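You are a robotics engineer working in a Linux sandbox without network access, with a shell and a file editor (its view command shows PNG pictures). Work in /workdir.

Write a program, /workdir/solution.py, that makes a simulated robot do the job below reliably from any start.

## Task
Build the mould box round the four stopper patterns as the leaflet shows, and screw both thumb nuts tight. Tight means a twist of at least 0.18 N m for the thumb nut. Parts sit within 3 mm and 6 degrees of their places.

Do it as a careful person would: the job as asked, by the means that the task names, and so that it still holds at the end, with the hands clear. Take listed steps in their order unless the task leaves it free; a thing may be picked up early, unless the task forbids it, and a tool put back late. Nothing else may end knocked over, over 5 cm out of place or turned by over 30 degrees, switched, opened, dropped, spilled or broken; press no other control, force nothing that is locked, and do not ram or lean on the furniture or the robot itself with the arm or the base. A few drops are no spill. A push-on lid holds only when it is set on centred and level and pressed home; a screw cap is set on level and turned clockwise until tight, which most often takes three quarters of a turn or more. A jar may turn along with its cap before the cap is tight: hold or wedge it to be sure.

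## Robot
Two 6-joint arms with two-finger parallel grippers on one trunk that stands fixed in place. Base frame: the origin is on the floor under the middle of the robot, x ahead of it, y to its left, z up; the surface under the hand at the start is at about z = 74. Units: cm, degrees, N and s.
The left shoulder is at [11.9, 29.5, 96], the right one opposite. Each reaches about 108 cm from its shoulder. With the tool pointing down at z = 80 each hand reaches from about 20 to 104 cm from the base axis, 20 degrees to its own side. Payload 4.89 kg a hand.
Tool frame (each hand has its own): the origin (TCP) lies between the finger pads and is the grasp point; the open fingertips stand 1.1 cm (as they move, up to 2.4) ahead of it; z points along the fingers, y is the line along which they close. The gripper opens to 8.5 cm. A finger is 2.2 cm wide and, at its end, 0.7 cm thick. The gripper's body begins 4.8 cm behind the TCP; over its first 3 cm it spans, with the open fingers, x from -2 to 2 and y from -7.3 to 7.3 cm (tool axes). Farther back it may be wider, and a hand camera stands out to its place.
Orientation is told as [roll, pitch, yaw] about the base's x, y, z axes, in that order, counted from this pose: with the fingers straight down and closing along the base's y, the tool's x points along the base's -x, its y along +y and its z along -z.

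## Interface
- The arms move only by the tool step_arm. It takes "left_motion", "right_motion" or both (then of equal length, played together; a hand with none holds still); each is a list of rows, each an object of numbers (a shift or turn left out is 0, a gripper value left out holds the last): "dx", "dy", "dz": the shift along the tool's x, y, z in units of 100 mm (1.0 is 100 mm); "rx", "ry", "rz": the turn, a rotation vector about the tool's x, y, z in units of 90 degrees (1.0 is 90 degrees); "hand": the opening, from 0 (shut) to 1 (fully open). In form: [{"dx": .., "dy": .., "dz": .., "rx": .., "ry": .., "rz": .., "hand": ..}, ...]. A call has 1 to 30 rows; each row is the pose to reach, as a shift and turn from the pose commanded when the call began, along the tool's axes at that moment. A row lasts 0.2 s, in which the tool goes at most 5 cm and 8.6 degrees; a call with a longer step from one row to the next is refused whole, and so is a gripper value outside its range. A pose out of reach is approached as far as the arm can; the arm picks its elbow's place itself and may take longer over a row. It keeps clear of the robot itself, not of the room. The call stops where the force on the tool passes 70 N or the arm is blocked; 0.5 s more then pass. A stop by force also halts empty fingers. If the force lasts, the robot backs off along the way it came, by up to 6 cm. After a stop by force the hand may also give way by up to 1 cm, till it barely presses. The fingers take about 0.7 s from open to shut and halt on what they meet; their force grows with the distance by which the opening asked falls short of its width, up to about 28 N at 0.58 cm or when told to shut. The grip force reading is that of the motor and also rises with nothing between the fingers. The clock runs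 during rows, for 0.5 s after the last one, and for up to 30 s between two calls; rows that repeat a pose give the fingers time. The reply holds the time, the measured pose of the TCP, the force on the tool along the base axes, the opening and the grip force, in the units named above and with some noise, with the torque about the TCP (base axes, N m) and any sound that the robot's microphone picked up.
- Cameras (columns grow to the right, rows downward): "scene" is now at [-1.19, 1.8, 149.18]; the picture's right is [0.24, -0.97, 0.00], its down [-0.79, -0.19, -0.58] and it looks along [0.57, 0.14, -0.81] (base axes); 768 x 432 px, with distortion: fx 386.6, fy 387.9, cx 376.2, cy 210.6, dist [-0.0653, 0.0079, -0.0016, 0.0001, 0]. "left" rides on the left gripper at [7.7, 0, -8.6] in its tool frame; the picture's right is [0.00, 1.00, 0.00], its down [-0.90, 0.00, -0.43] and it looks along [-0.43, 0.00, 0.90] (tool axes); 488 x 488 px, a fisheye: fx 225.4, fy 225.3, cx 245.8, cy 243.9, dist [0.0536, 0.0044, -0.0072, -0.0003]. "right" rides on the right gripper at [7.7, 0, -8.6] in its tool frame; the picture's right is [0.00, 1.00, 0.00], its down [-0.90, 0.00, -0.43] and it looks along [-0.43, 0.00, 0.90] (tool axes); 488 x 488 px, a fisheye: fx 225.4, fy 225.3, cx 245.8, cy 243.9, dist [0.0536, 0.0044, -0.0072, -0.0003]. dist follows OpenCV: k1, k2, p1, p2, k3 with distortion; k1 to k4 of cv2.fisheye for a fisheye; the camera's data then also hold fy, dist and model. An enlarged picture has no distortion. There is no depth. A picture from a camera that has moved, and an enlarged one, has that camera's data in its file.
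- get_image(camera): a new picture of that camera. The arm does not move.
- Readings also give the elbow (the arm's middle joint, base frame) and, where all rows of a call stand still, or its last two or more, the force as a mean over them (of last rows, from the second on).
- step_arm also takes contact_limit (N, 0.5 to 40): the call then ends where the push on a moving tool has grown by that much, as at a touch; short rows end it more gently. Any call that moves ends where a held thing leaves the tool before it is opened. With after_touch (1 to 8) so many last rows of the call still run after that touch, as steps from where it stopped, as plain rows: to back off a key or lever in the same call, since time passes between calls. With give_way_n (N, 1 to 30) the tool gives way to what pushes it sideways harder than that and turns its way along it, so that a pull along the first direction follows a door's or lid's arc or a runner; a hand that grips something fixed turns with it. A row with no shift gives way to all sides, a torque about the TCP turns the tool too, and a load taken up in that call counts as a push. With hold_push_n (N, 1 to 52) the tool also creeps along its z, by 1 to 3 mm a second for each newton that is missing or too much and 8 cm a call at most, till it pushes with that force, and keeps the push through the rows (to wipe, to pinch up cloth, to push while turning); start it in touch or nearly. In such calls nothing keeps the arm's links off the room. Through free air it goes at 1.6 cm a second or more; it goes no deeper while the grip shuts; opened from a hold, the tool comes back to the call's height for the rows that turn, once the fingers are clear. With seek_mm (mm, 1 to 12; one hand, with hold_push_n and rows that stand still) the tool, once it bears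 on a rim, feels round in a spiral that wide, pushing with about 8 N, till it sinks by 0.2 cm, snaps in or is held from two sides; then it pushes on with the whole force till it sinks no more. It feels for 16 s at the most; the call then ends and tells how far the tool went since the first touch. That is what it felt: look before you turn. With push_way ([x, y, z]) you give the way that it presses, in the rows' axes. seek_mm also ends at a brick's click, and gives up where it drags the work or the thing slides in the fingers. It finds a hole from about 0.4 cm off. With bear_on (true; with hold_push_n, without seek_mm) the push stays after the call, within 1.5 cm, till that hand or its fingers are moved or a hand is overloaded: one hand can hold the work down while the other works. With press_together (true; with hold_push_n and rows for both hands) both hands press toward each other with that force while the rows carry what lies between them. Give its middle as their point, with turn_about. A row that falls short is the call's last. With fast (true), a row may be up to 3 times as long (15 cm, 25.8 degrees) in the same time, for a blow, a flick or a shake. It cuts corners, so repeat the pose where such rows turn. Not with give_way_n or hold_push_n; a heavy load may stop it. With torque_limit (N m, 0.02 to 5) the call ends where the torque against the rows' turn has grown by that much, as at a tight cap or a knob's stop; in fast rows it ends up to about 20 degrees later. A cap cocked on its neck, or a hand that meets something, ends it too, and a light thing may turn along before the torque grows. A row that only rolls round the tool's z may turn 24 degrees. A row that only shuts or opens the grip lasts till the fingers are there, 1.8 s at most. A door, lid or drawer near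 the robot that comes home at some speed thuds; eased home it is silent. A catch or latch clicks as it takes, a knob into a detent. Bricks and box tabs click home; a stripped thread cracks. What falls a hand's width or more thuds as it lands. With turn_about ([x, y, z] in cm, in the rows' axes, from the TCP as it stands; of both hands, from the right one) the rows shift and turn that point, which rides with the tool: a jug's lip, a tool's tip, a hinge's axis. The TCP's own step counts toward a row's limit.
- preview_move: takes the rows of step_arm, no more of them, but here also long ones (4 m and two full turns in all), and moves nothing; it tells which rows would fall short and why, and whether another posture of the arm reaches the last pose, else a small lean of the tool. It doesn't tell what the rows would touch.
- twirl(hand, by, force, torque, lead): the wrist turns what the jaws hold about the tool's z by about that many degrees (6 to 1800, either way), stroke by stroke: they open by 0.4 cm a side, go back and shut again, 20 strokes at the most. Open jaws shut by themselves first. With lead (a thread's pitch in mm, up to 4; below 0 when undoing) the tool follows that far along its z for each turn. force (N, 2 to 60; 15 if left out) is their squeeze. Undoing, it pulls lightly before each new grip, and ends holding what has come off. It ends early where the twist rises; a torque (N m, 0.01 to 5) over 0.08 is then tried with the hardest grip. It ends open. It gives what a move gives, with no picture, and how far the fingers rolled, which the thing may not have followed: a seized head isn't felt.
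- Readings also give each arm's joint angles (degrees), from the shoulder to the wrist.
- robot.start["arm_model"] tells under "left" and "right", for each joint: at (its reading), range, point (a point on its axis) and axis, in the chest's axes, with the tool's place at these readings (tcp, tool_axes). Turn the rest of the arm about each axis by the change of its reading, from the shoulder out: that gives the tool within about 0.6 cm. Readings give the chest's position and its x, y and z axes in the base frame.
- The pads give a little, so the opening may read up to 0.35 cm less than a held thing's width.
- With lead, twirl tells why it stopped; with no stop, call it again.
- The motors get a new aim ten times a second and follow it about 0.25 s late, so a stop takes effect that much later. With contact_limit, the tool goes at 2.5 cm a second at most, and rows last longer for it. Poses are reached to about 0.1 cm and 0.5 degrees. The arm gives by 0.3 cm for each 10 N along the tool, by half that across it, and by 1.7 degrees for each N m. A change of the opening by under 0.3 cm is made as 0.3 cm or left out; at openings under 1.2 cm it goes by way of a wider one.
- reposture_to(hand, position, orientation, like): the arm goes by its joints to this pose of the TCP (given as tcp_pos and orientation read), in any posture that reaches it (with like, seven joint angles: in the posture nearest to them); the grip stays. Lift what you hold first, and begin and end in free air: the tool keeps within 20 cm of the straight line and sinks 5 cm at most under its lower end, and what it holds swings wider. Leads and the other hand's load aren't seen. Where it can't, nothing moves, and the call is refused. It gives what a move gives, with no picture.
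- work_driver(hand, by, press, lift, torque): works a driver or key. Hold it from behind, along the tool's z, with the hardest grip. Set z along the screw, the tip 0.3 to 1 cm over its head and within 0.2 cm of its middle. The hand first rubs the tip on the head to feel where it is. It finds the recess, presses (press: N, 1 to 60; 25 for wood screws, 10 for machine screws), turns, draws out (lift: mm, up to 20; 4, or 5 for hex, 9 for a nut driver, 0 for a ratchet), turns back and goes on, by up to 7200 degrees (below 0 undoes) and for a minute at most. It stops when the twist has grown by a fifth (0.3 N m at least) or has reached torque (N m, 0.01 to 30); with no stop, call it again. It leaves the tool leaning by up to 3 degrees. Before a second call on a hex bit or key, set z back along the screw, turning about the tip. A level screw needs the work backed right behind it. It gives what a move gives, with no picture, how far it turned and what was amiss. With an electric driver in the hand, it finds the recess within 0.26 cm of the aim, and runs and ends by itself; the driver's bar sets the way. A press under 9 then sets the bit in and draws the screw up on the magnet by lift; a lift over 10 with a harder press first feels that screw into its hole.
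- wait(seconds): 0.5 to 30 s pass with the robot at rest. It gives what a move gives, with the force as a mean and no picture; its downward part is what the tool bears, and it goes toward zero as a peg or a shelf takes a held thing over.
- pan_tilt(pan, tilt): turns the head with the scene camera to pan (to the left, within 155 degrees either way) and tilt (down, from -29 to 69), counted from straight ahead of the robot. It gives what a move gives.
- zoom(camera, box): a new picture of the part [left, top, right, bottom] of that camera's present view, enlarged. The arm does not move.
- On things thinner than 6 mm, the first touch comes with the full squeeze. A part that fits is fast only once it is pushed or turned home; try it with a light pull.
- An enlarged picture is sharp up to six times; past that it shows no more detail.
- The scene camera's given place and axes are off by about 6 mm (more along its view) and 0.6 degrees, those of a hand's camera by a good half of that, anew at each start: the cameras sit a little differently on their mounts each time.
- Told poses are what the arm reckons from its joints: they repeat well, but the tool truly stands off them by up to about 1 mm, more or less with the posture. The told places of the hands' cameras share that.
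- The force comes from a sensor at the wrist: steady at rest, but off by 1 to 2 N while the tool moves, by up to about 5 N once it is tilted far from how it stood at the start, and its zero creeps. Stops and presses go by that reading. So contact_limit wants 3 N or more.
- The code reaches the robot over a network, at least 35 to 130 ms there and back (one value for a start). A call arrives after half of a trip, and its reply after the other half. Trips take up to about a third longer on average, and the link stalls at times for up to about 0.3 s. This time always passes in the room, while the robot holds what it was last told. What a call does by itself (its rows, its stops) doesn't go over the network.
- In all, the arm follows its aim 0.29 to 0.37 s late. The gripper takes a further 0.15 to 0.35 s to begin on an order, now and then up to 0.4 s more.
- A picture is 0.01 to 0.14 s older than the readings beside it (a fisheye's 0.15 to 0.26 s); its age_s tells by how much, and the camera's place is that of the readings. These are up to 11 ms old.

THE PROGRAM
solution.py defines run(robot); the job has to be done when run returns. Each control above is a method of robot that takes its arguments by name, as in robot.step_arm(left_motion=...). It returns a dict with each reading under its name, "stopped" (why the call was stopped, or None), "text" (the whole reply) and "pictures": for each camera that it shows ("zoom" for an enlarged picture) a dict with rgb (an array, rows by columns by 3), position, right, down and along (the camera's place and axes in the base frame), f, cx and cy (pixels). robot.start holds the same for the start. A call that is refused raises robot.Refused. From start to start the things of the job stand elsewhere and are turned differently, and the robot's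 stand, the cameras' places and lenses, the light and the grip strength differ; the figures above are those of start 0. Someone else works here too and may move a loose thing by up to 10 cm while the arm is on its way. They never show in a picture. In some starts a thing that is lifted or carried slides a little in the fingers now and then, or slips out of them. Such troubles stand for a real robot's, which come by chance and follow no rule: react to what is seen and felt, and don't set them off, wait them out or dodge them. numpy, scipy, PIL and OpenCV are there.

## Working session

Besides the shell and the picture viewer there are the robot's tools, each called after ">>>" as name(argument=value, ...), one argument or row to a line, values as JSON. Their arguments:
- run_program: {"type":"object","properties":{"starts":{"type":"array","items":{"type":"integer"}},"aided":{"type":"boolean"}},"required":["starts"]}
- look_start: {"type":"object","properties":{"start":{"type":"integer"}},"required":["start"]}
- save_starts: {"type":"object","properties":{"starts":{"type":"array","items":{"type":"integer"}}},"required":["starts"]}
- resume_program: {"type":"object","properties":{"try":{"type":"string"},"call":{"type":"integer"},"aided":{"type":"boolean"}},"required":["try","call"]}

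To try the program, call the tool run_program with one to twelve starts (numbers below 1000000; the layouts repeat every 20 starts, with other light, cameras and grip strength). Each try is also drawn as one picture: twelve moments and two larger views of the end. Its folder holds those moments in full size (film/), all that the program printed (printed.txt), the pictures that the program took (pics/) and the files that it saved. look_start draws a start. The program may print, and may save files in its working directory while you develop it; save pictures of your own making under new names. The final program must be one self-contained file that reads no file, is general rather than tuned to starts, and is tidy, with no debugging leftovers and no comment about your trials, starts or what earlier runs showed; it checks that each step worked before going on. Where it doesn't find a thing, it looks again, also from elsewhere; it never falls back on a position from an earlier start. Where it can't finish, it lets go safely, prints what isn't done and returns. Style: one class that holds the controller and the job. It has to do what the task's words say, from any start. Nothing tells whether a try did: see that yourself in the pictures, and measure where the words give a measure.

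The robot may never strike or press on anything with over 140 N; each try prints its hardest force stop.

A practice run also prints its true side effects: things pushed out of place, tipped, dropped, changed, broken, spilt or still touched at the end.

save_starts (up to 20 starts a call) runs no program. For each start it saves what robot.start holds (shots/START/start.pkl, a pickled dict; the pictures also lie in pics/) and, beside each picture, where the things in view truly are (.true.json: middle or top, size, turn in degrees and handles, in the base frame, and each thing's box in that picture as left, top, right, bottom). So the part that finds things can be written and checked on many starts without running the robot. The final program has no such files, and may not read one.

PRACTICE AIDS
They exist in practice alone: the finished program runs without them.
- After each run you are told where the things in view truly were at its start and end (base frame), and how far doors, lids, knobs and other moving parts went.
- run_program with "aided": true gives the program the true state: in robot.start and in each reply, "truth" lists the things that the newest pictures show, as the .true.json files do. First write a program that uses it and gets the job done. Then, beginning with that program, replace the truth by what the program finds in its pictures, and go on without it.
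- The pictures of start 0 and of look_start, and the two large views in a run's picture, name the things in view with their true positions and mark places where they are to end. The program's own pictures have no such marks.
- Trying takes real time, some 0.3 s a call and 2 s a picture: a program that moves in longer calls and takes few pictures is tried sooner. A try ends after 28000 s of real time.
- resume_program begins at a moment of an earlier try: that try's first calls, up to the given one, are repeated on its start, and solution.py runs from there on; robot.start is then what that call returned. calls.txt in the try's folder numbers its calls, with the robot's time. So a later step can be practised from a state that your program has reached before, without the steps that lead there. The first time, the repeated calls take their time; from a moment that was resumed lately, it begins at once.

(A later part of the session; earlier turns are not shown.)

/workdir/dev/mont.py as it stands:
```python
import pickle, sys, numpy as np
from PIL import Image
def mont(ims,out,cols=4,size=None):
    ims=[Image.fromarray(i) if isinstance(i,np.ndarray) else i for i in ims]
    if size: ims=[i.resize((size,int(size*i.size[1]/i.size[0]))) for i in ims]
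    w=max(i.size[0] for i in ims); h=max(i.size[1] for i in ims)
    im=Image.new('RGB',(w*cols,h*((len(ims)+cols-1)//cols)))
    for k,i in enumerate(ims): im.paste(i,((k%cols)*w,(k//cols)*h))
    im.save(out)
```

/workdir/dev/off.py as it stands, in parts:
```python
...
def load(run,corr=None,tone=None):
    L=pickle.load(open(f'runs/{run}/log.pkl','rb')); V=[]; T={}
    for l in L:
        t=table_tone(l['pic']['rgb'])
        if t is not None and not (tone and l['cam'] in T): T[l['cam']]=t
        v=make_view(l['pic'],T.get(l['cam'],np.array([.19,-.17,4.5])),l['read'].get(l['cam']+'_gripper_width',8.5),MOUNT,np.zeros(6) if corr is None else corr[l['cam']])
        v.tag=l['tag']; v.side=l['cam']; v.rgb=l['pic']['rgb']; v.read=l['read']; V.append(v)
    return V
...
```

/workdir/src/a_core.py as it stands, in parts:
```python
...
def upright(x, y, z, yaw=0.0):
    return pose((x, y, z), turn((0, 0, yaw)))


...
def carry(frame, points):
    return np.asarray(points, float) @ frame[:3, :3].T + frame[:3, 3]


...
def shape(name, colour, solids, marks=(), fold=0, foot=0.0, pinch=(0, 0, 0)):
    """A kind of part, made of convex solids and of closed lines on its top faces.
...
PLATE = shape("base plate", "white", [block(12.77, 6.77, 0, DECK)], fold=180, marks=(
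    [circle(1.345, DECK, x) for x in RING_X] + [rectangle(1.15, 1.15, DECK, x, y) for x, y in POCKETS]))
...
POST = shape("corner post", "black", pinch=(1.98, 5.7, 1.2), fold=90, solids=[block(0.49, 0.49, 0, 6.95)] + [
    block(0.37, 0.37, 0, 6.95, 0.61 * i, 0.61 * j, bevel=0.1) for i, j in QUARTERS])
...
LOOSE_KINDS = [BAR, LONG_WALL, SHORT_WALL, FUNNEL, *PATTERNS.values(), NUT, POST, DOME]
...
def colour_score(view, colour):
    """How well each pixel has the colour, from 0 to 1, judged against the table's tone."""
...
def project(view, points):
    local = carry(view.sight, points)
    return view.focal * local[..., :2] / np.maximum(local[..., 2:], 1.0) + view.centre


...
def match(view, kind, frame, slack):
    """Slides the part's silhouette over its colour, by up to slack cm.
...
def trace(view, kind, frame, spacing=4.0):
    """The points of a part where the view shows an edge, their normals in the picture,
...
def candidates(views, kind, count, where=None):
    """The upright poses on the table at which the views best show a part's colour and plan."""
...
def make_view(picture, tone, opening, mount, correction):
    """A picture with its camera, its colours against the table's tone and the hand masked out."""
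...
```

```bash
cd /workdir && cut -c1-260 runs/009_start0/log.txt | tail -n +28; ls runs/009_start0 runs/009_start0/ov
```

```text
   . 49 r t58 n6  [61.07,-4.08,108.06] [0.5,-0.1,0.] F [-0.4,-0.3,-0.2] M [0.04,-0.06,-0.01] w 8.53 0.20  
   . 51 r t60 n5  [76.91,-4.03,108.03] [-0.1,-0.2,0.] F [0.1,0.4,0.6] M [-0.08,0.02,0.] w 8.53 0.10  
   . 53 r t61 n4  [80.04,-4.,107.98] [-0.1,-19.7,0.] F [0.2,0.4,-0.4] M [-0.06,0.02,0.01] w 8.53 0.10  
   . 55 r t66 n16  [51.08,14.77,108.6] [0.1,-0.1,-95.3] F [0.,0.8,-0.3] M [-0.12,0.,-0.01] w 8.53 0.10  
   . 57 r t70 n15  [51.54,20.67,105.7] [0.,0.1,-6.] F [-0.1,-0.2,0.3] M [0.02,-0.02,0.01] w 8.53 0.10  
   . 59 r t72 n9  [59.22,11.12,108.74] [-0.1,-0.3,39.9] F [-0.1,-0.2,-0.6] M [0.02,0.,0.] w 8.53 0.10  
   . 61 r t74 n8  [43.82,13.99,99.74] [0.,0.1,39.4] F [0.2,0.6,-0.2] M [-0.09,0.02,0.] w 8.53 0.10  
   . 63 r t77 n9  [57.04,14.09,105.64] [0.2,0.,84.8] F [1.,-0.4,-0.5] M [0.06,0.14,0.] w 8.53 0.10  
   . 65 r t81 n15  [50.99,14.75,108.73] [-0.1,0.1,174.3] F [-0.2,-0.4,-0.5] M [0.06,-0.03,-0.01] w 8.53 0.10  
   . 67 r t82 n1  [50.98,14.75,107.94] [-0.1,0.1,174.3] F [-0.1,-0.6,-0.3] M [0.08,-0.02,0.03] w 8.53 0.10  
calibrated right [0.13,-0.08,0.28,-0.05,-0.25,0.09] [51.1,14.53] 120.54 0.99
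   . 68 r t87 n22  [43.02,-55.45,108.05] [0.1,-0.2,15.3] F [0.1,0.1,0.1] M [-0.03,0.02,-0.01] w 8.53 0.20  
   . 69 r t89 n6  [41.98,-61.92,108.07] [-0.3,0.,0.3] F [0.4,0.1,-0.9] M [0.,0.07,0.] w 8.53 0.00  
   . 70 l t94 n23  [51.19,14.52,108.56] [0.,0.,-154.4] F [0.,0.2,-0.1] M [-0.03,0.02,0.] w 8.53 0.10  
   . 72 l t98 n15  [56.5,17.2,105.77] [-0.3,0.,-64.2] F [-0.3,-0.6,-0.1] M [0.09,-0.03,0.02] w 8.53 0.00  
   . 74 l t100 n9  [52.21,5.64,108.65] [0.3,0.2,-19.2] F [0.2,0.1,0.1] M [-0.01,0.04,-0.01] w 8.53 0.10  
   . 76 l t103 n8  [46.81,20.2,99.61] [0.,-0.2,-19.3] F [0.2,-0.7,-0.1] M [0.12,0.04,0.01] w 8.53 0.10  
   . 78 l t105 n9  [53.68,9.13,105.71] [-0.1,0.,25.5] F [-0.2,-0.2,0.] M [0.05,-0.01,0.01] w 8.53 0.00  
   . 80 l t109 n15  [51.09,14.57,108.7] [-0.2,0.,115.3] F [0.3,-0.8,-0.1] M [0.11,0.03,0.] w 8.53 0.20  
   . 82 l t110 n1  [51.08,14.56,108.03] [-0.2,0.,115.7] F [-0.4,-0.2,0.1] M [0.,-0.05,0.01] w 8.53 0.10  
calibrated left [0.18,0.2,0.19,-0.01,-0.5,0.05] [51.15,14.58] 120.40 1.00
survey plate [51.15,14.58] 120.40 cla0.92(72,30) lon0.85(55,46) lon0.79(50,46) sho0.74(59,42) sho0.74(59,51) fun0.89(47,-5) bal0.91(77,-25) fac0.83(35,-18) poi0.84(35,1) dru0.88(65,34) thu0.90(72,3) thu0.89(53,-13) cor0.83(68,-2) cor0.79(69,59) cor0.77(65,46) 
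===== drum pattern [-5.1,0.]
plan drum pattern left [64.5,33.6,74.] angle 0 lean 0 room 2.01 cost 0.08 direct True
   . 83 l t123 n19  [64.46,33.58,87.8] [0.1,0.4,0.] F [-0.4,-0.4,0.1] M [0.07,-0.05,0.01] w 4.12 0.00  
  fit part #37 drum pattern [64.56,33.68,74.] yaw 0.00 d [0.06,0.08,0.] [-0.,0.,0.] q 0.93 sup 1.00
   . 85 l t128 n9 {'contact_limit': 6} [64.65,33.62,79.18] [-0.3,-0.2,0.] F [-0.1,-0.1,0.3] M [0.03,-0.01,0.02] w 4.12 0.00  
   . 86 l t129 n6 {'contact_limit': 6} [64.53,33.68,78.21] [0.2,-0.1,0.] F [0.,-0.1,0.1] M [0.02,0.,0.01] w 4.12 0.10  
   . 87 l t130 n2 {'contact_limit': 6} [64.53,33.68,78.21] [0.2,0.,0.] F [0.2,-0.3,0.3] M [0.05,0.03,0.01] w 4.12 0.10  
   . 88 l t132 n2 {'contact_limit': 6} [64.63,33.72,78.11] [-0.3,-0.2,0.] F [-0.2,-0.5,0.6] M [0.07,-0.03,0.] w 4.12 0.00  
   . 89 l t133 n2 {'contact_limit': 6} [64.52,33.68,78.19] [0.1,0.5,0.] F [0.,-0.2,0.2] M [0.04,0.01,0.] w 4.12 0.00  
   . 90 l t134 n1  [64.51,33.68,78.2] [0.1,0.5,0.] F [0.,-0.3,0.5] M [0.07,0.02,0.] w 2.65 27.90  
  fit held #38 drum pattern [64.6,33.85,73.98] yaw -0.01 d [0.01,0.16,-0.05] [-0.27,0.42,-0.01] q 0.00 sup 0.89
   . 92 l t136 n6 {'contact_limit': 20} [64.48,33.67,81.17] [0.1,0.4,0.] F [-0.3,-0.3,-0.5] M [0.05,-0.01,-0.02] w 2.65 27.60  
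   . 93 l t140 n15  [53.68,10.26,90.19] [0.3,-0.1,-59.4] F [-0.2,0.4,-0.3] M [-0.05,0.,0.01] w 2.65 28.10  
  fit plate #39 base plate [51.19,14.58,74.03] yaw 120.40 d [-0.02,-0.03,0.03] [0.,-0.,-0.] q 0.00 sup 0.98
  fit held #40 drum pattern [53.76,10.32,86.04] yaw -59.42 d [-0.04,-0.,0.11] [-0.19,-1.41,-0.] q 0.00 sup 0.97
   . 96 l t141 n2 {'contact_limit': 6} [53.75,10.28,90.19] [-0.1,0.,-59.9] F [-0.2,0.2,-0.3] M [-0.02,0.,-0.01] w 2.65 27.50  
   . 97 l t142 n2 {'contact_limit': 6} [53.74,10.28,90.18] [-0.1,0.,-59.4] F [-0.5,0.2,-0.1] M [-0.02,-0.03,0.] w 2.65 27.60  
   . 98 l t147 n12 {'contact_limit': 6} [53.76,10.22,81.85] [-0.1,0.,-59.9] F [-0.3,-0.5,0.] M [0.06,-0.02,0.] w 2.65 28.00  
  fit plate #41 base plate [51.22,14.52,74.05] yaw 120.39 d [-0.06,-0.,0.02] [0.,-0.,-0.01] q 0.00 sup 1.00
  fit held #42 drum pattern [53.8,10.25,77.71] yaw -59.93 d [-0.04,-0.,0.1] [-0.17,-1.31,-0.] q 0.00 sup 0.96
   . 101 l t148 n3 {'contact_limit': 6} [53.62,10.18,81.34] [-0.1,0.,-59.4] F [-0.4,-0.1,0.5] M [0.01,-0.04,0.01] w 2.65 28.20  
   . 102 l t149 n2 {'contact_limit': 6} [53.85,10.25,81.44] [-0.1,0.,-59.4] F [-0.4,0.1,-0.3] M [-0.02,-0.04,-0.01] w 2.65 28.10  
   . 103 l t150 n2 {'contact_limit': 6} [53.75,10.24,81.44] [0.4,-0.1,-59.9] F [-0.5,0.1,-0.4] M [-0.01,-0.06,0.01] w 2.65 28.10  
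   . 104 l t154 n14 {'contact_limit': 5} [53.74,10.13,80.38] [-0.2,0.,-59.4] F [-0.3,-0.2,0.3] M [0.02,-0.04,0.02] w 2.65 28.00  
   . 105 l t157 n13 {'contact_limit': 8} [53.76,10.14,80.01] [-0.1,0.,-59.4] F [-0.2,-0.6,1.2] M [0.04,-0.06,0.02] w 2.65 27.70 STOP stopped in row 11 (left hand): the force on the tool changed by as much as was asked; the commanded pose now lies on the row's 
touch: left 0.06 of 1.05
   . 106 l t158 n6 {'hold_push_n': 10} [53.76,10.12,80.] [0.,0.1,-60.] F [-2.7,0.3,10.] M [0.17,0.01,0.04] w 2.65 27.60  
pressed: left 0.05 off [-0.07,-0.04,-0.05]
   . 107 l t160 n1  [53.75,10.13,80.] [-0.1,0.,-60.] F [-0.3,-0.3,0.5] M [0.06,-0.03,0.02] w 3.53 0.10  
   . 108 l t162 n6  [53.71,10.15,82.65] [-0.1,0.,-60.] F [-0.3,-0.4,-0.3] M [0.06,-0.03,-0.02] w 3.53 0.00  
   . 109 l t164 n5  [53.68,10.12,88.69] [-0.1,0.,-60.] F [-0.4,-0.1,-0.7] M [0.02,-0.06,0.] w 5.12 0.10  
  fit seated #43 drum pattern [53.79,10.21,75.91] yaw 120.39 d [0.08,-0.04,0.16] [0.07,-0.15,-0.] q 0.00 sup 0.99
===== pointed pattern [-1.7,0.]
plan pointed pattern left [34.9,1.4,74.] angle 315 lean 0 room 6.75 cost 0.08 direct True
   . 111 l t166 n10  [34.95,1.35,87.83] [0.4,0.1,-45.] F [-0.1,0.1,-0.6] M [-0.02,0.01,0.] w 3.99 0.10  
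  fit part #44 pointed pattern [34.98,1.47,74.] yaw 0.00 d [0.09,0.07,0.] [0.,-0.,0.] q 0.88 sup 0.99
   . 113 l t171 n9 {'contact_limit': 6} [34.89,1.44,78.96] [-0.3,0.,-45.] F [-0.1,-0.1,-0.1] M [-0.01,0.,0.01] w 3.99 0.00  
   . 114 l t172 n5 {'contact_limit': 6} [35.03,1.47,77.98] [0.1,-0.2,-45.] F [-0.5,0.,0.3] M [0.,-0.06,0.02] w 3.99 0.00  
   . 115 l t174 n2 {'contact_limit': 6} [35.03,1.47,77.99] [0.1,-0.3,-45.] F [-0.6,-0.3,-0.1] M [0.04,-0.07,0.02] w 3.99 0.00  
   . 116 l t175 n2 {'contact_limit': 6} [34.92,1.41,77.99] [-0.1,0.4,-45.] F [-0.1,0.1,0.3] M [0.,0.01,0.01] w 3.99 0.00  
   . 117 l t176 n2 {'contact_limit': 6} [35.01,1.56,78.01] [-0.1,0.4,-45.] F [-0.6,-0.2,0.5] M [0.02,-0.09,0.01] w 3.99 0.10  
   . 118 l t177 n1  [35.01,1.56,78.04] [-0.3,0.,-45.] F [-0.5,-0.4,0.8] M [0.03,-0.08,0.01] w 2.69 28.30  
  fit held #45 pointed pattern [35.13,1.58,74.02] yaw -45.01 d [0.09,0.17,0.04] [-0.25,-0.73,-0.] q 0.00 sup 0.91
   . 120 l t179 n6 {'contact_limit': 20} [35.,1.53,81.04] [-0.3,0.,-45.] F [-0.6,-0.1,-0.8] M [-0.01,-0.06,-0.01] w 2.69 27.90  
   . 121 l t182 n13  [52.01,13.16,90.1] [0.1,0.,-59.5] F [-0.7,-0.4,-0.6] M [0.05,-0.09,0.02] w 2.60 28.00  
  fit plate #46 base plate [51.17,14.56,74.05] yaw 120.40 d [0.06,0.03,0.01] [-0.,0.,0.01] q 0.00 sup 1.00
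  fit held #47 pointed pattern [52.1,13.08,86.13] yaw -59.44 d [0.06,-0.05,0.03] [-1.09,-1.3,0.01] q 0.00 sup 0.52
   . 124 l t184 n2 {'contact_limit': 6} [52.03,13.05,90.11] [0.1,0.,-59.5] F [-0.6,-0.6,-0.9] M [0.07,-0.06,0.] w 2.60 27.70  
   . 125 l t185 n2 {'contact_limit': 6} [52.01,13.14,90.09] [0.1,0.,-59.5] F [-0.6,-0.4,-0.4] M [0.06,-0.06,0.01] w 2.60 27.80  
   . 126 l t190 n12 {'contact_limit': 6} [51.96,13.13,81.66] [0.1,0.,-59.5] F [-0.4,0.1,0.2] M [-0.03,-0.04,0.01] w 2.60 27.90  
  fit plate #48 base plate [51.2,14.55,74.05] yaw 120.40 d [-0.02,-0.03,-0.01] [0.,-0.,-0.01] q 0.00 sup 1.00
  fit held #49 pointed pattern [52.06,13.09,77.69] yaw -59.44 d [0.03,-0.05,0.04] [-1.07,-0.8,0.02] q 0.00 sup 0.53
   . 129 l t191 n3 {'contact_limit': 6} [51.96,13.13,81.22] [0.1,0.,-59.5] F [-0.3,0.1,0.3] M [-0.03,-0.04,0.01] w 2.60 27.50  
   . 130 l t192 n2 {'contact_limit': 6} [52.07,13.16,81.21] [-0.4,0.2,-60.] F [-0.6,0.1,0.1] M [-0.02,-0.08,0.] w 2.60 27.70  
   . 131 l t194 n2 {'contact_limit': 6} [52.11,13.04,81.31] [0.1,0.,-59.5] F [-0.3,-0.1,-0.5] M [0.02,-0.03,0.] w 2.60 27.50  
   . 132 l t197 n14 {'contact_limit': 5} [52.06,13.2,80.3] [0.4,0.,-59.5] F [2.8,0.7,0.7] M [0.05,-0.18,0.02] w 2.60 28.00  
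   . 133 l t200 n14 {'contact_limit': 8} [52.09,13.18,79.83] [0.2,0.,-59.5] F [0.9,0.2,1.4] M [-0.02,-0.11,0.01] w 2.60 27.40 STOP stopped in row 11 (left hand): the force on the tool changed by as much as was asked; the commanded pose now lies on the row's li
touch: left 0.04 of 1.05
   . 134 l t202 n6 {'hold_push_n': 10} [52.07,13.16,79.81] [0.5,0.,-59.5] F [0.4,1.5,10.1] M [0.11,-0.16,0.02] w 2.60 27.90  
pressed: left 0.02 off [0.02,0.04,-0.02]
   . 135 l t203 n1  [52.06,13.16,79.82] [0.6,0.,-59.5] F [-0.5,0.1,0.2] M [-0.03,-0.05,0.01] w 3.44 0.10  
   . 136 l t205 n6  [51.98,13.15,82.4] [-0.2,-0.3,-59.5] F [-0.7,-0.3,-0.2] M [0.06,-0.08,0.] w 3.44 0.00  
   . 137 l t207 n5  [51.98,13.18,88.42] [-0.2,-0.3,-59.5] F [-0.2,-0.2,-0.3] M [0.04,-0.02,0.] w 5.12 0.10  
  fit seated #50 pointed pattern [51.94,13.18,76.22] yaw 120.40 d [0.15,0.06,0.47] [0.08,1.52,0.] q 0.00 sup 0.96
===== faceted pattern [1.7,0.]
plan faceted pattern left [35.,-18.11,74.] angle 270 lean 0 room 7.65 cost 1.28 direct True
   . 139 l t210 n13  [34.94,-18.07,87.82] [0.1,0.2,-72.3] F [0.2,0.1,0.] M [-0.02,0.03,0.] w 4.03 0.10  
  fit part #51 faceted pattern [35.09,-18.11,74.] yaw 15.82 d [0.08,-0.02,-0.] [-0.,0.,-2.18] q 0.93 sup 1.00
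   . 141 l t214 n9 {'contact_limit': 6} [35.08,-18.13,79.43] [0.,-0.1,-73.8] F [0.,-0.2,0.1] M [0.04,0.02,0.02] w 4.03 0.10  
   . 142 l t216 n6 {'contact_limit': 6} [35.05,-18.13,78.39] [0.,-0.1,-74.3] F [-0.5,-0.3,0.1] M [0.06,-0.05,0.02] w 4.03 0.10  
   . 143 l t217 n2 {'contact_limit': 6} [35.06,-18.13,78.39] [0.,-0.1,-74.3] F [-0.7,-0.3,-0.1] M [0.06,-0.08,0.02] w 4.03 0.10  
   . 144 l t218 n2 {'contact_limit': 6} [35.16,-18.02,78.39] [0.,0.4,-74.3] F [-0.1,-0.2,0.] M [0.04,0.01,0.] w 4.03 0.10  
   . 145 l t220 n2 {'contact_limit': 6} [35.05,-18.15,78.39] [0.,-0.1,-73.8] F [0.,0.,-0.1] M [-0.01,0.01,-0.01] w 4.03 0.00  
   . 146 l t221 n1  [35.06,-18.16,78.41] [0.,-0.1,-73.8] F [0.3,0.1,0.3] M [-0.04,0.04,0.] w 2.60 27.50  
  fit held #52 faceted pattern [35.19,-18.28,73.65] yaw -73.77 d [0.27,0.17,-0.33] [-0.07,0.74,0.03] q 0.00 sup 0.71
   . 148 l t223 n6 {'contact_limit': 20} [35.04,-18.2,81.32] [0.,-0.1,-73.8] F [-0.5,0.4,-0.8] M [-0.05,-0.06,-0.03] w 2.60 27.80  
   . 149 l t225 n17  [39.02,-9.52,89.99] [-0.2,-0.2,-64.9] F [-0.6,-0.4,-0.3] M [0.07,-0.08,0.] w 0.00 20.00 STOP stopped in row 6 (left hand): the held thing left the tool; the commanded pose is now the measured one  heard=thud
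TROUBLE LookupError('the faceted pattern slipped out of the fingers')
Traceback (most recent call last):
  File "solution.py", line 1210, in run
    try: b.run()
         ~~~~~^^
  File "solution.py", line 1165, in run
    self.install(seat)
    ~~~~~~~~~~~~^^^^^^
  File "solution.py", line 1149, in install
    self.deliver(seat, plan.spot)
    ~~~~~~~~~~~~^^^^^^^^^^^^^^^^^
  File "solution.py", line 1082, in deliver
    self.travel(raised(goal(), CLEAR_Z + 0.5 - TABLE - spot[2, 3]))
    ~~~~~~~~~~~^^^^^^^^^^^^^^^^^^^^^^^^^^^^^^^^^^^^^^^^^^^^^^^^^^^^
  File "solution.py", line 833, in travel
    stopped = self.follow(path, opening, rest=3)
  File "solution.py", line 789, in follow
    stopped = self.step(shifts, opening, **options)
  File "solution.py", line 779, in step
    raise LookupError(f"the {kind.name} slipped out of the fingers")
LookupError: the faceted pattern slipped out of the fingers

END filled 2 calls 149 real 210.38 sim 224.80
runs/009_start0:
calls.txt
film
film.png
log.txt
ov
pics
printed.txt
raw
solution.py
views.pkl

runs/009_start0/ov:
036_map.png
037_part.jpg
038_held.jpg
039_plate.jpg
040_held.jpg
041_plate.jpg
042_held.jpg
043_seated.jpg
044_part.jpg
045_held.jpg
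046_plate.jpg
047_held.jpg
048_plate.jpg
049_held.jpg
050_seated.jpg
051_part.jpg
052_held.jpg
```

View /workdir/view/a.png

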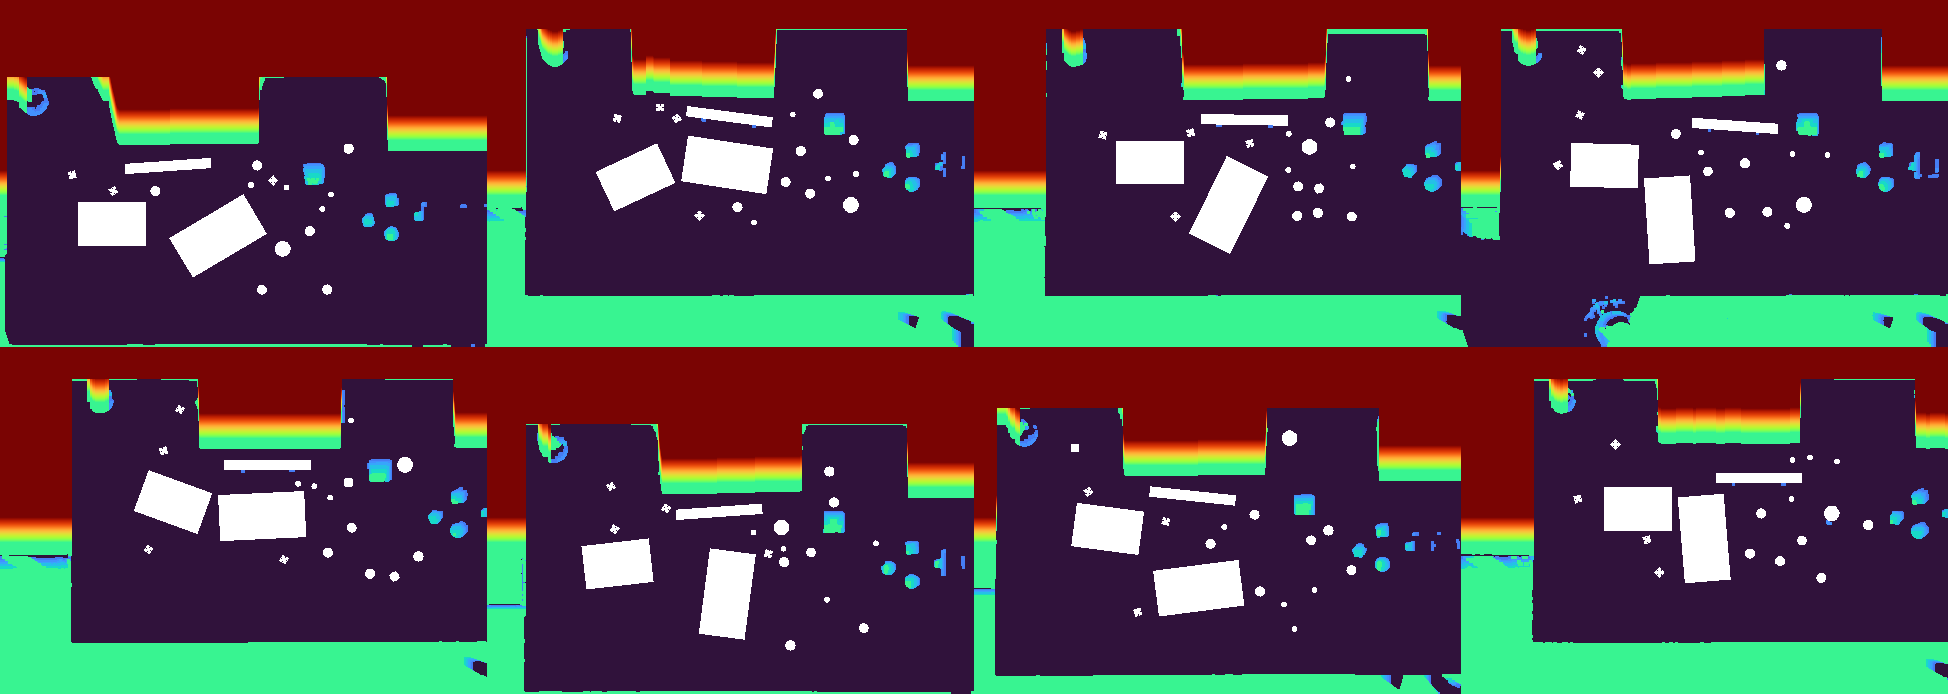

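```bash
cd /workdir && python dev/ov.py 009_start0 36-39 41 42 47 48 50-52 'raw/012.jpg'; cat runs/009_start0/calls.txt | tail -3 | cut -c1-200
```

```text
147 221.1 s zoom
148 223.0 s step_arm
149 224.8 s step_arm
```

View /workdir/view/a.png

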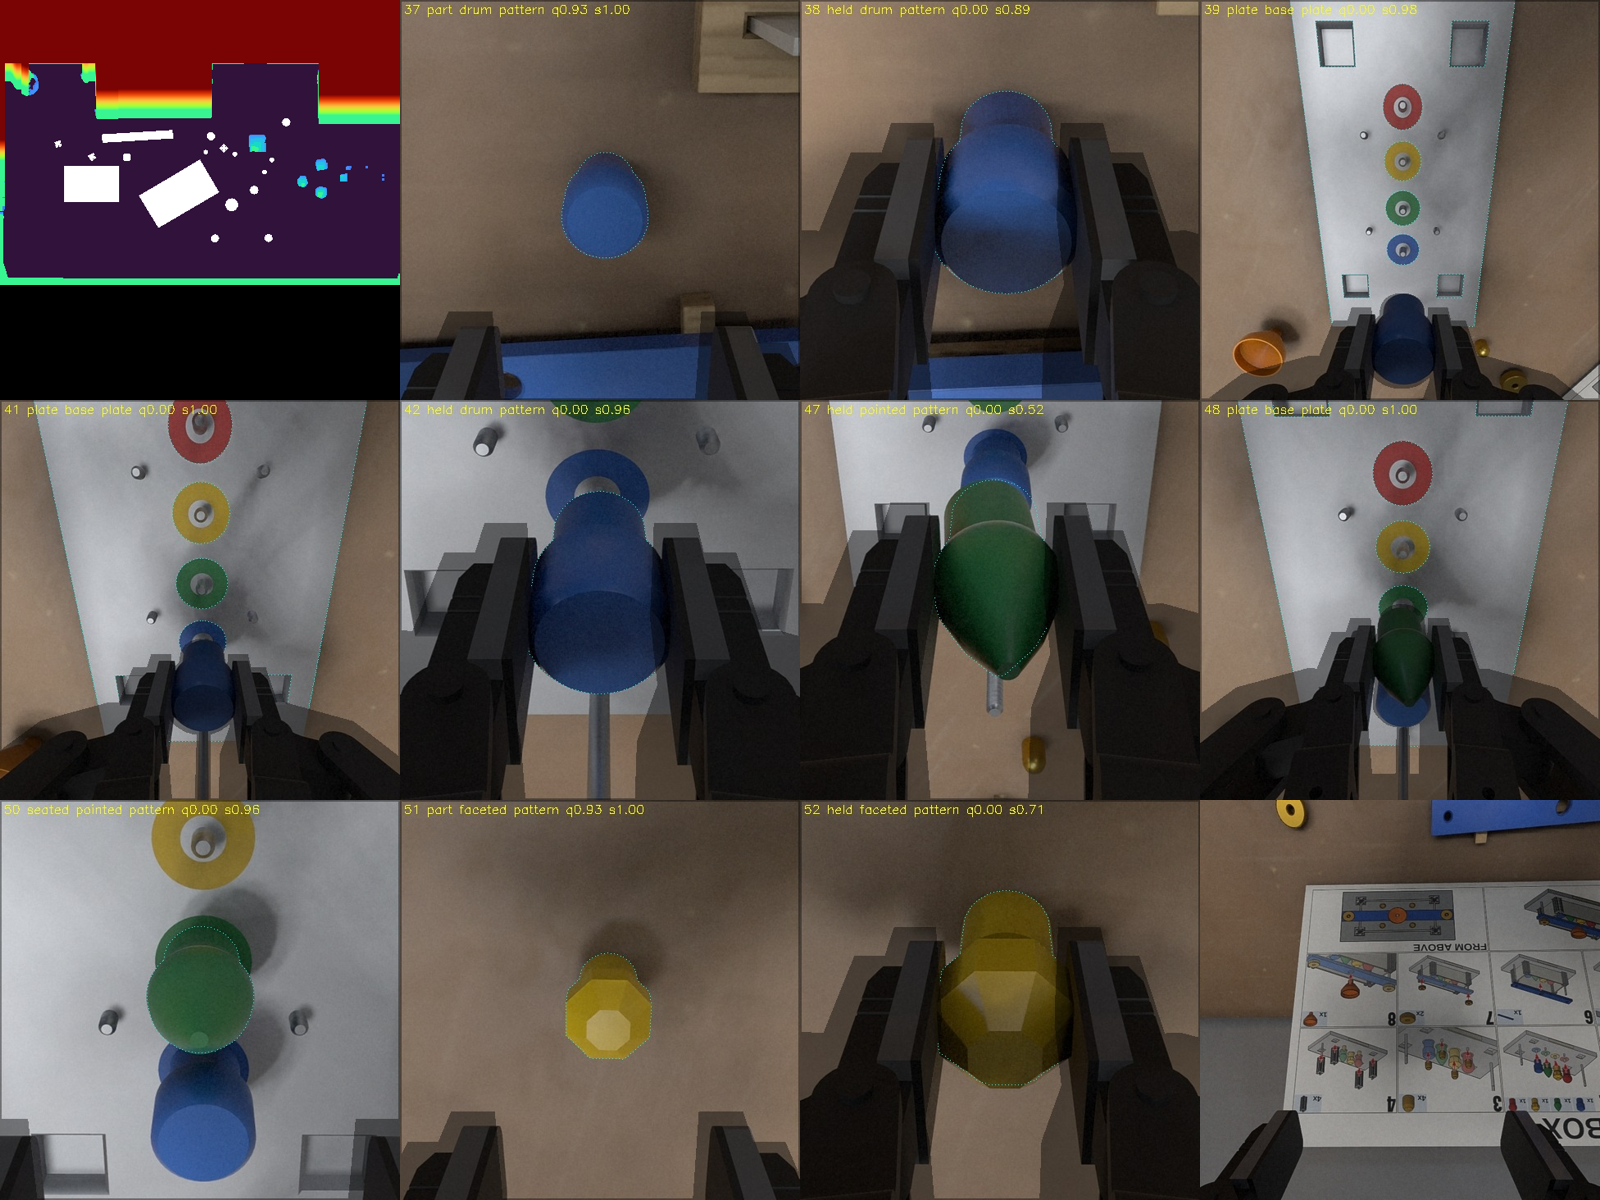

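```bash
cd /workdir && cat > dev/rv.py <<'E'
import sys,pickle,time,glob,json; sys.path[:0]=['src','dev']
from a_core import *
import a_core
from mont import mont
np.set_printoptions(precision=2,suppress=True,linewidth=200)
KINDS={k.name:k for k in LOOSE_KINDS+[PLATE]}
def records(run):
    d=glob.glob(f'runs/{run}*')[0]; R={r['n']:r for r in pickle.load(open(d+'/views.pkl','rb'))}
    for r in R.values(): r['dir']=d
    return R
def view(R,n,last=True):
    r=R[n]; rgb=cv2.imread(r['dir']+'/raw/%03d.jpg'%n)[...,::-1].copy()
    corr=[q for q in R.values() if q['side']==r['side']][-1]['correction'] if last else r['correction']
    v=make_view({**r['pic'],'rgb':rgb},r['tone'],r['opening'],r['mount'],corr); v.n=n; v.side=r['side']; v.fits=r.get('fits',[]); return v
def draw(v,kind,T,im=None,col=(0,255,255)):
    im=(255*(v.rgb/255.)**.75).astype(np.uint8) if im is None else im
    p,n,o=trace(v,kind,T)
    for u in project(v,carry(T,p)):
        if 0<=u[0]<im.shape[1]-1 and 0<=u[1]<im.shape[0]-1: im[int(round(u[1])),int(round(u[0]))]=col
    return im
def classes(v):
    out=np.zeros(v.rgb.shape,np.float32)
    for c,col in dict(table=(90,60,40),white=(255,255,255),black=(255,0,255),red=(255,0,0),green=(0,255,0),blue=(0,0,255),yellow=(255,255,0),orange=(255,128,0)).items():
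        s=colour_score(v,c)[...,None]; out=out*(1-s)+s*np.array(col)
    return (out*(0.3+0.7*v.free[...,None])).astype(np.uint8)
E
cat > dev/t.py <<'E'
from rv import *
R=records('009_start0'); S=[view(R,n) for n in range(1,25)]
T=upright(93.3,48.5,74,37)
print([(v.n,round(m[0],2)) for v in S if (m:=match(v,POST,T,.5))])
print([f[:2,3] for f in candidates(S,POST,10)])
mont([f(S[i]) for f in (lambda v:draw(v,POST,T),classes) for i in (2,3,4,1)],'view/a.png',size=400)
E
python dev/t.py
```

```text
[(2, -0.17), (3, -0.02), (4, 0.06), (5, 0.05), (6, 0.12), (7, 0.63)]
[array([69.6, 58.8]), array([67.8, -1.8]), array([64.8, 46.5]), array([90. , 72.3]), array([81.3, 36.9]), array([111.3, -62.1]), array([121.8, -66. ]), array([121.8, -61.2]), array([80.1, 32.7]), array([35.7, 77.7])]
```

View /workdir/view/a.png

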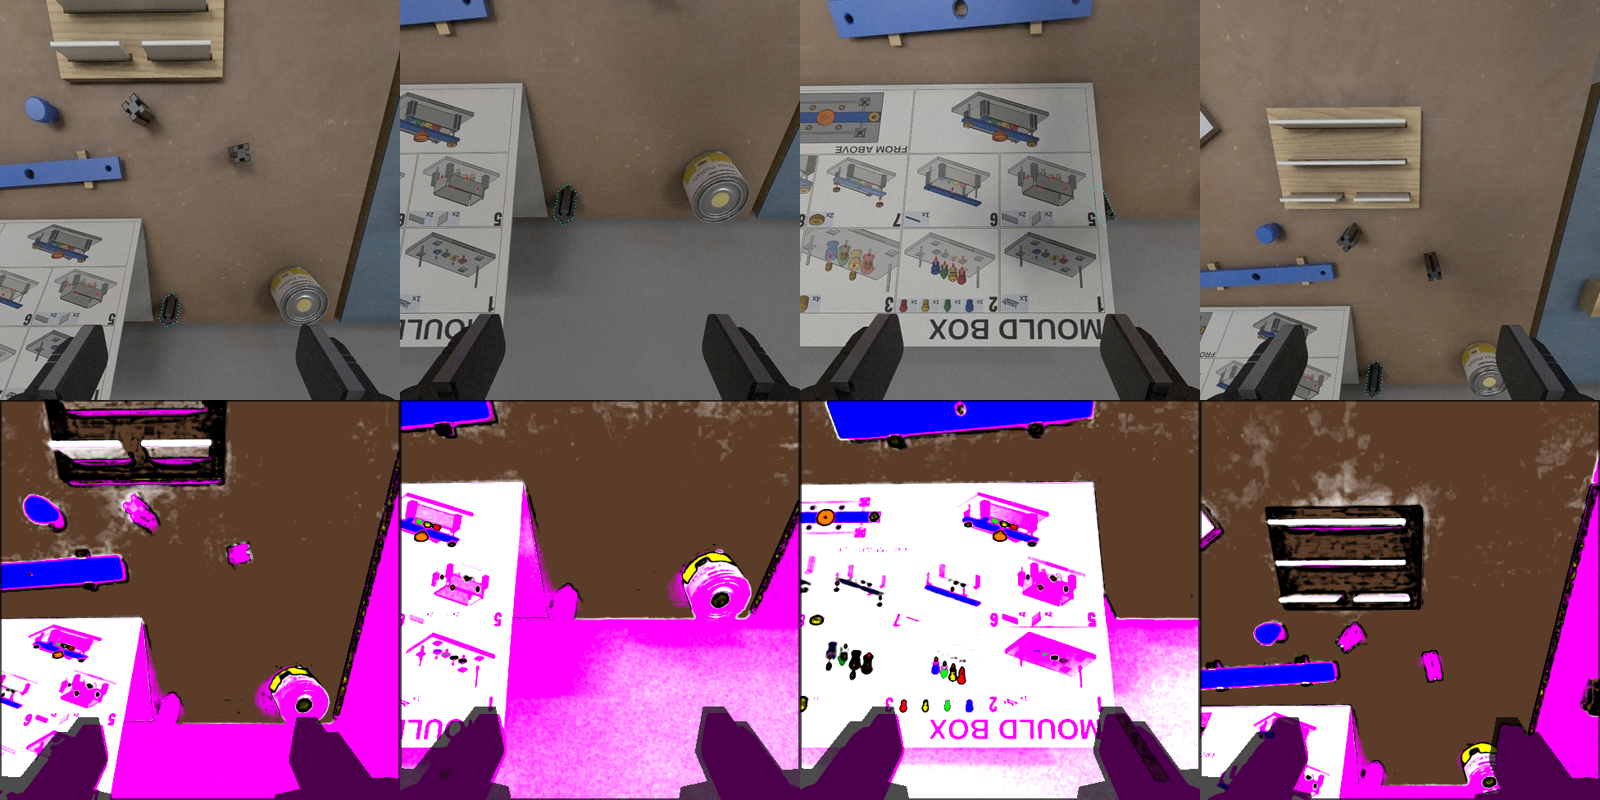

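```bash
cd /workdir && ls && cat build.sh && wc -l src/*.py
```

```text
build.sh
dev
pics
runs
shots
solution.py
src
start0
view
#!/bin/bash
# build.sh [final]
cd /workdir
if [ "$1" = final ]; then cat src/a_core.py src/b_job.py | grep -v '# DEV$' > solution.py
else cat src/a_core.py src/b_job.py src/dev.py > solution.py; fi
python -c "import ast;ast.parse(open('solution.py').read())" && python -m pyflakes solution.py 2>/dev/null | head
  730 src/a_core.py
  442 src/b_job.py
   44 src/dev.py
 1216 total
```

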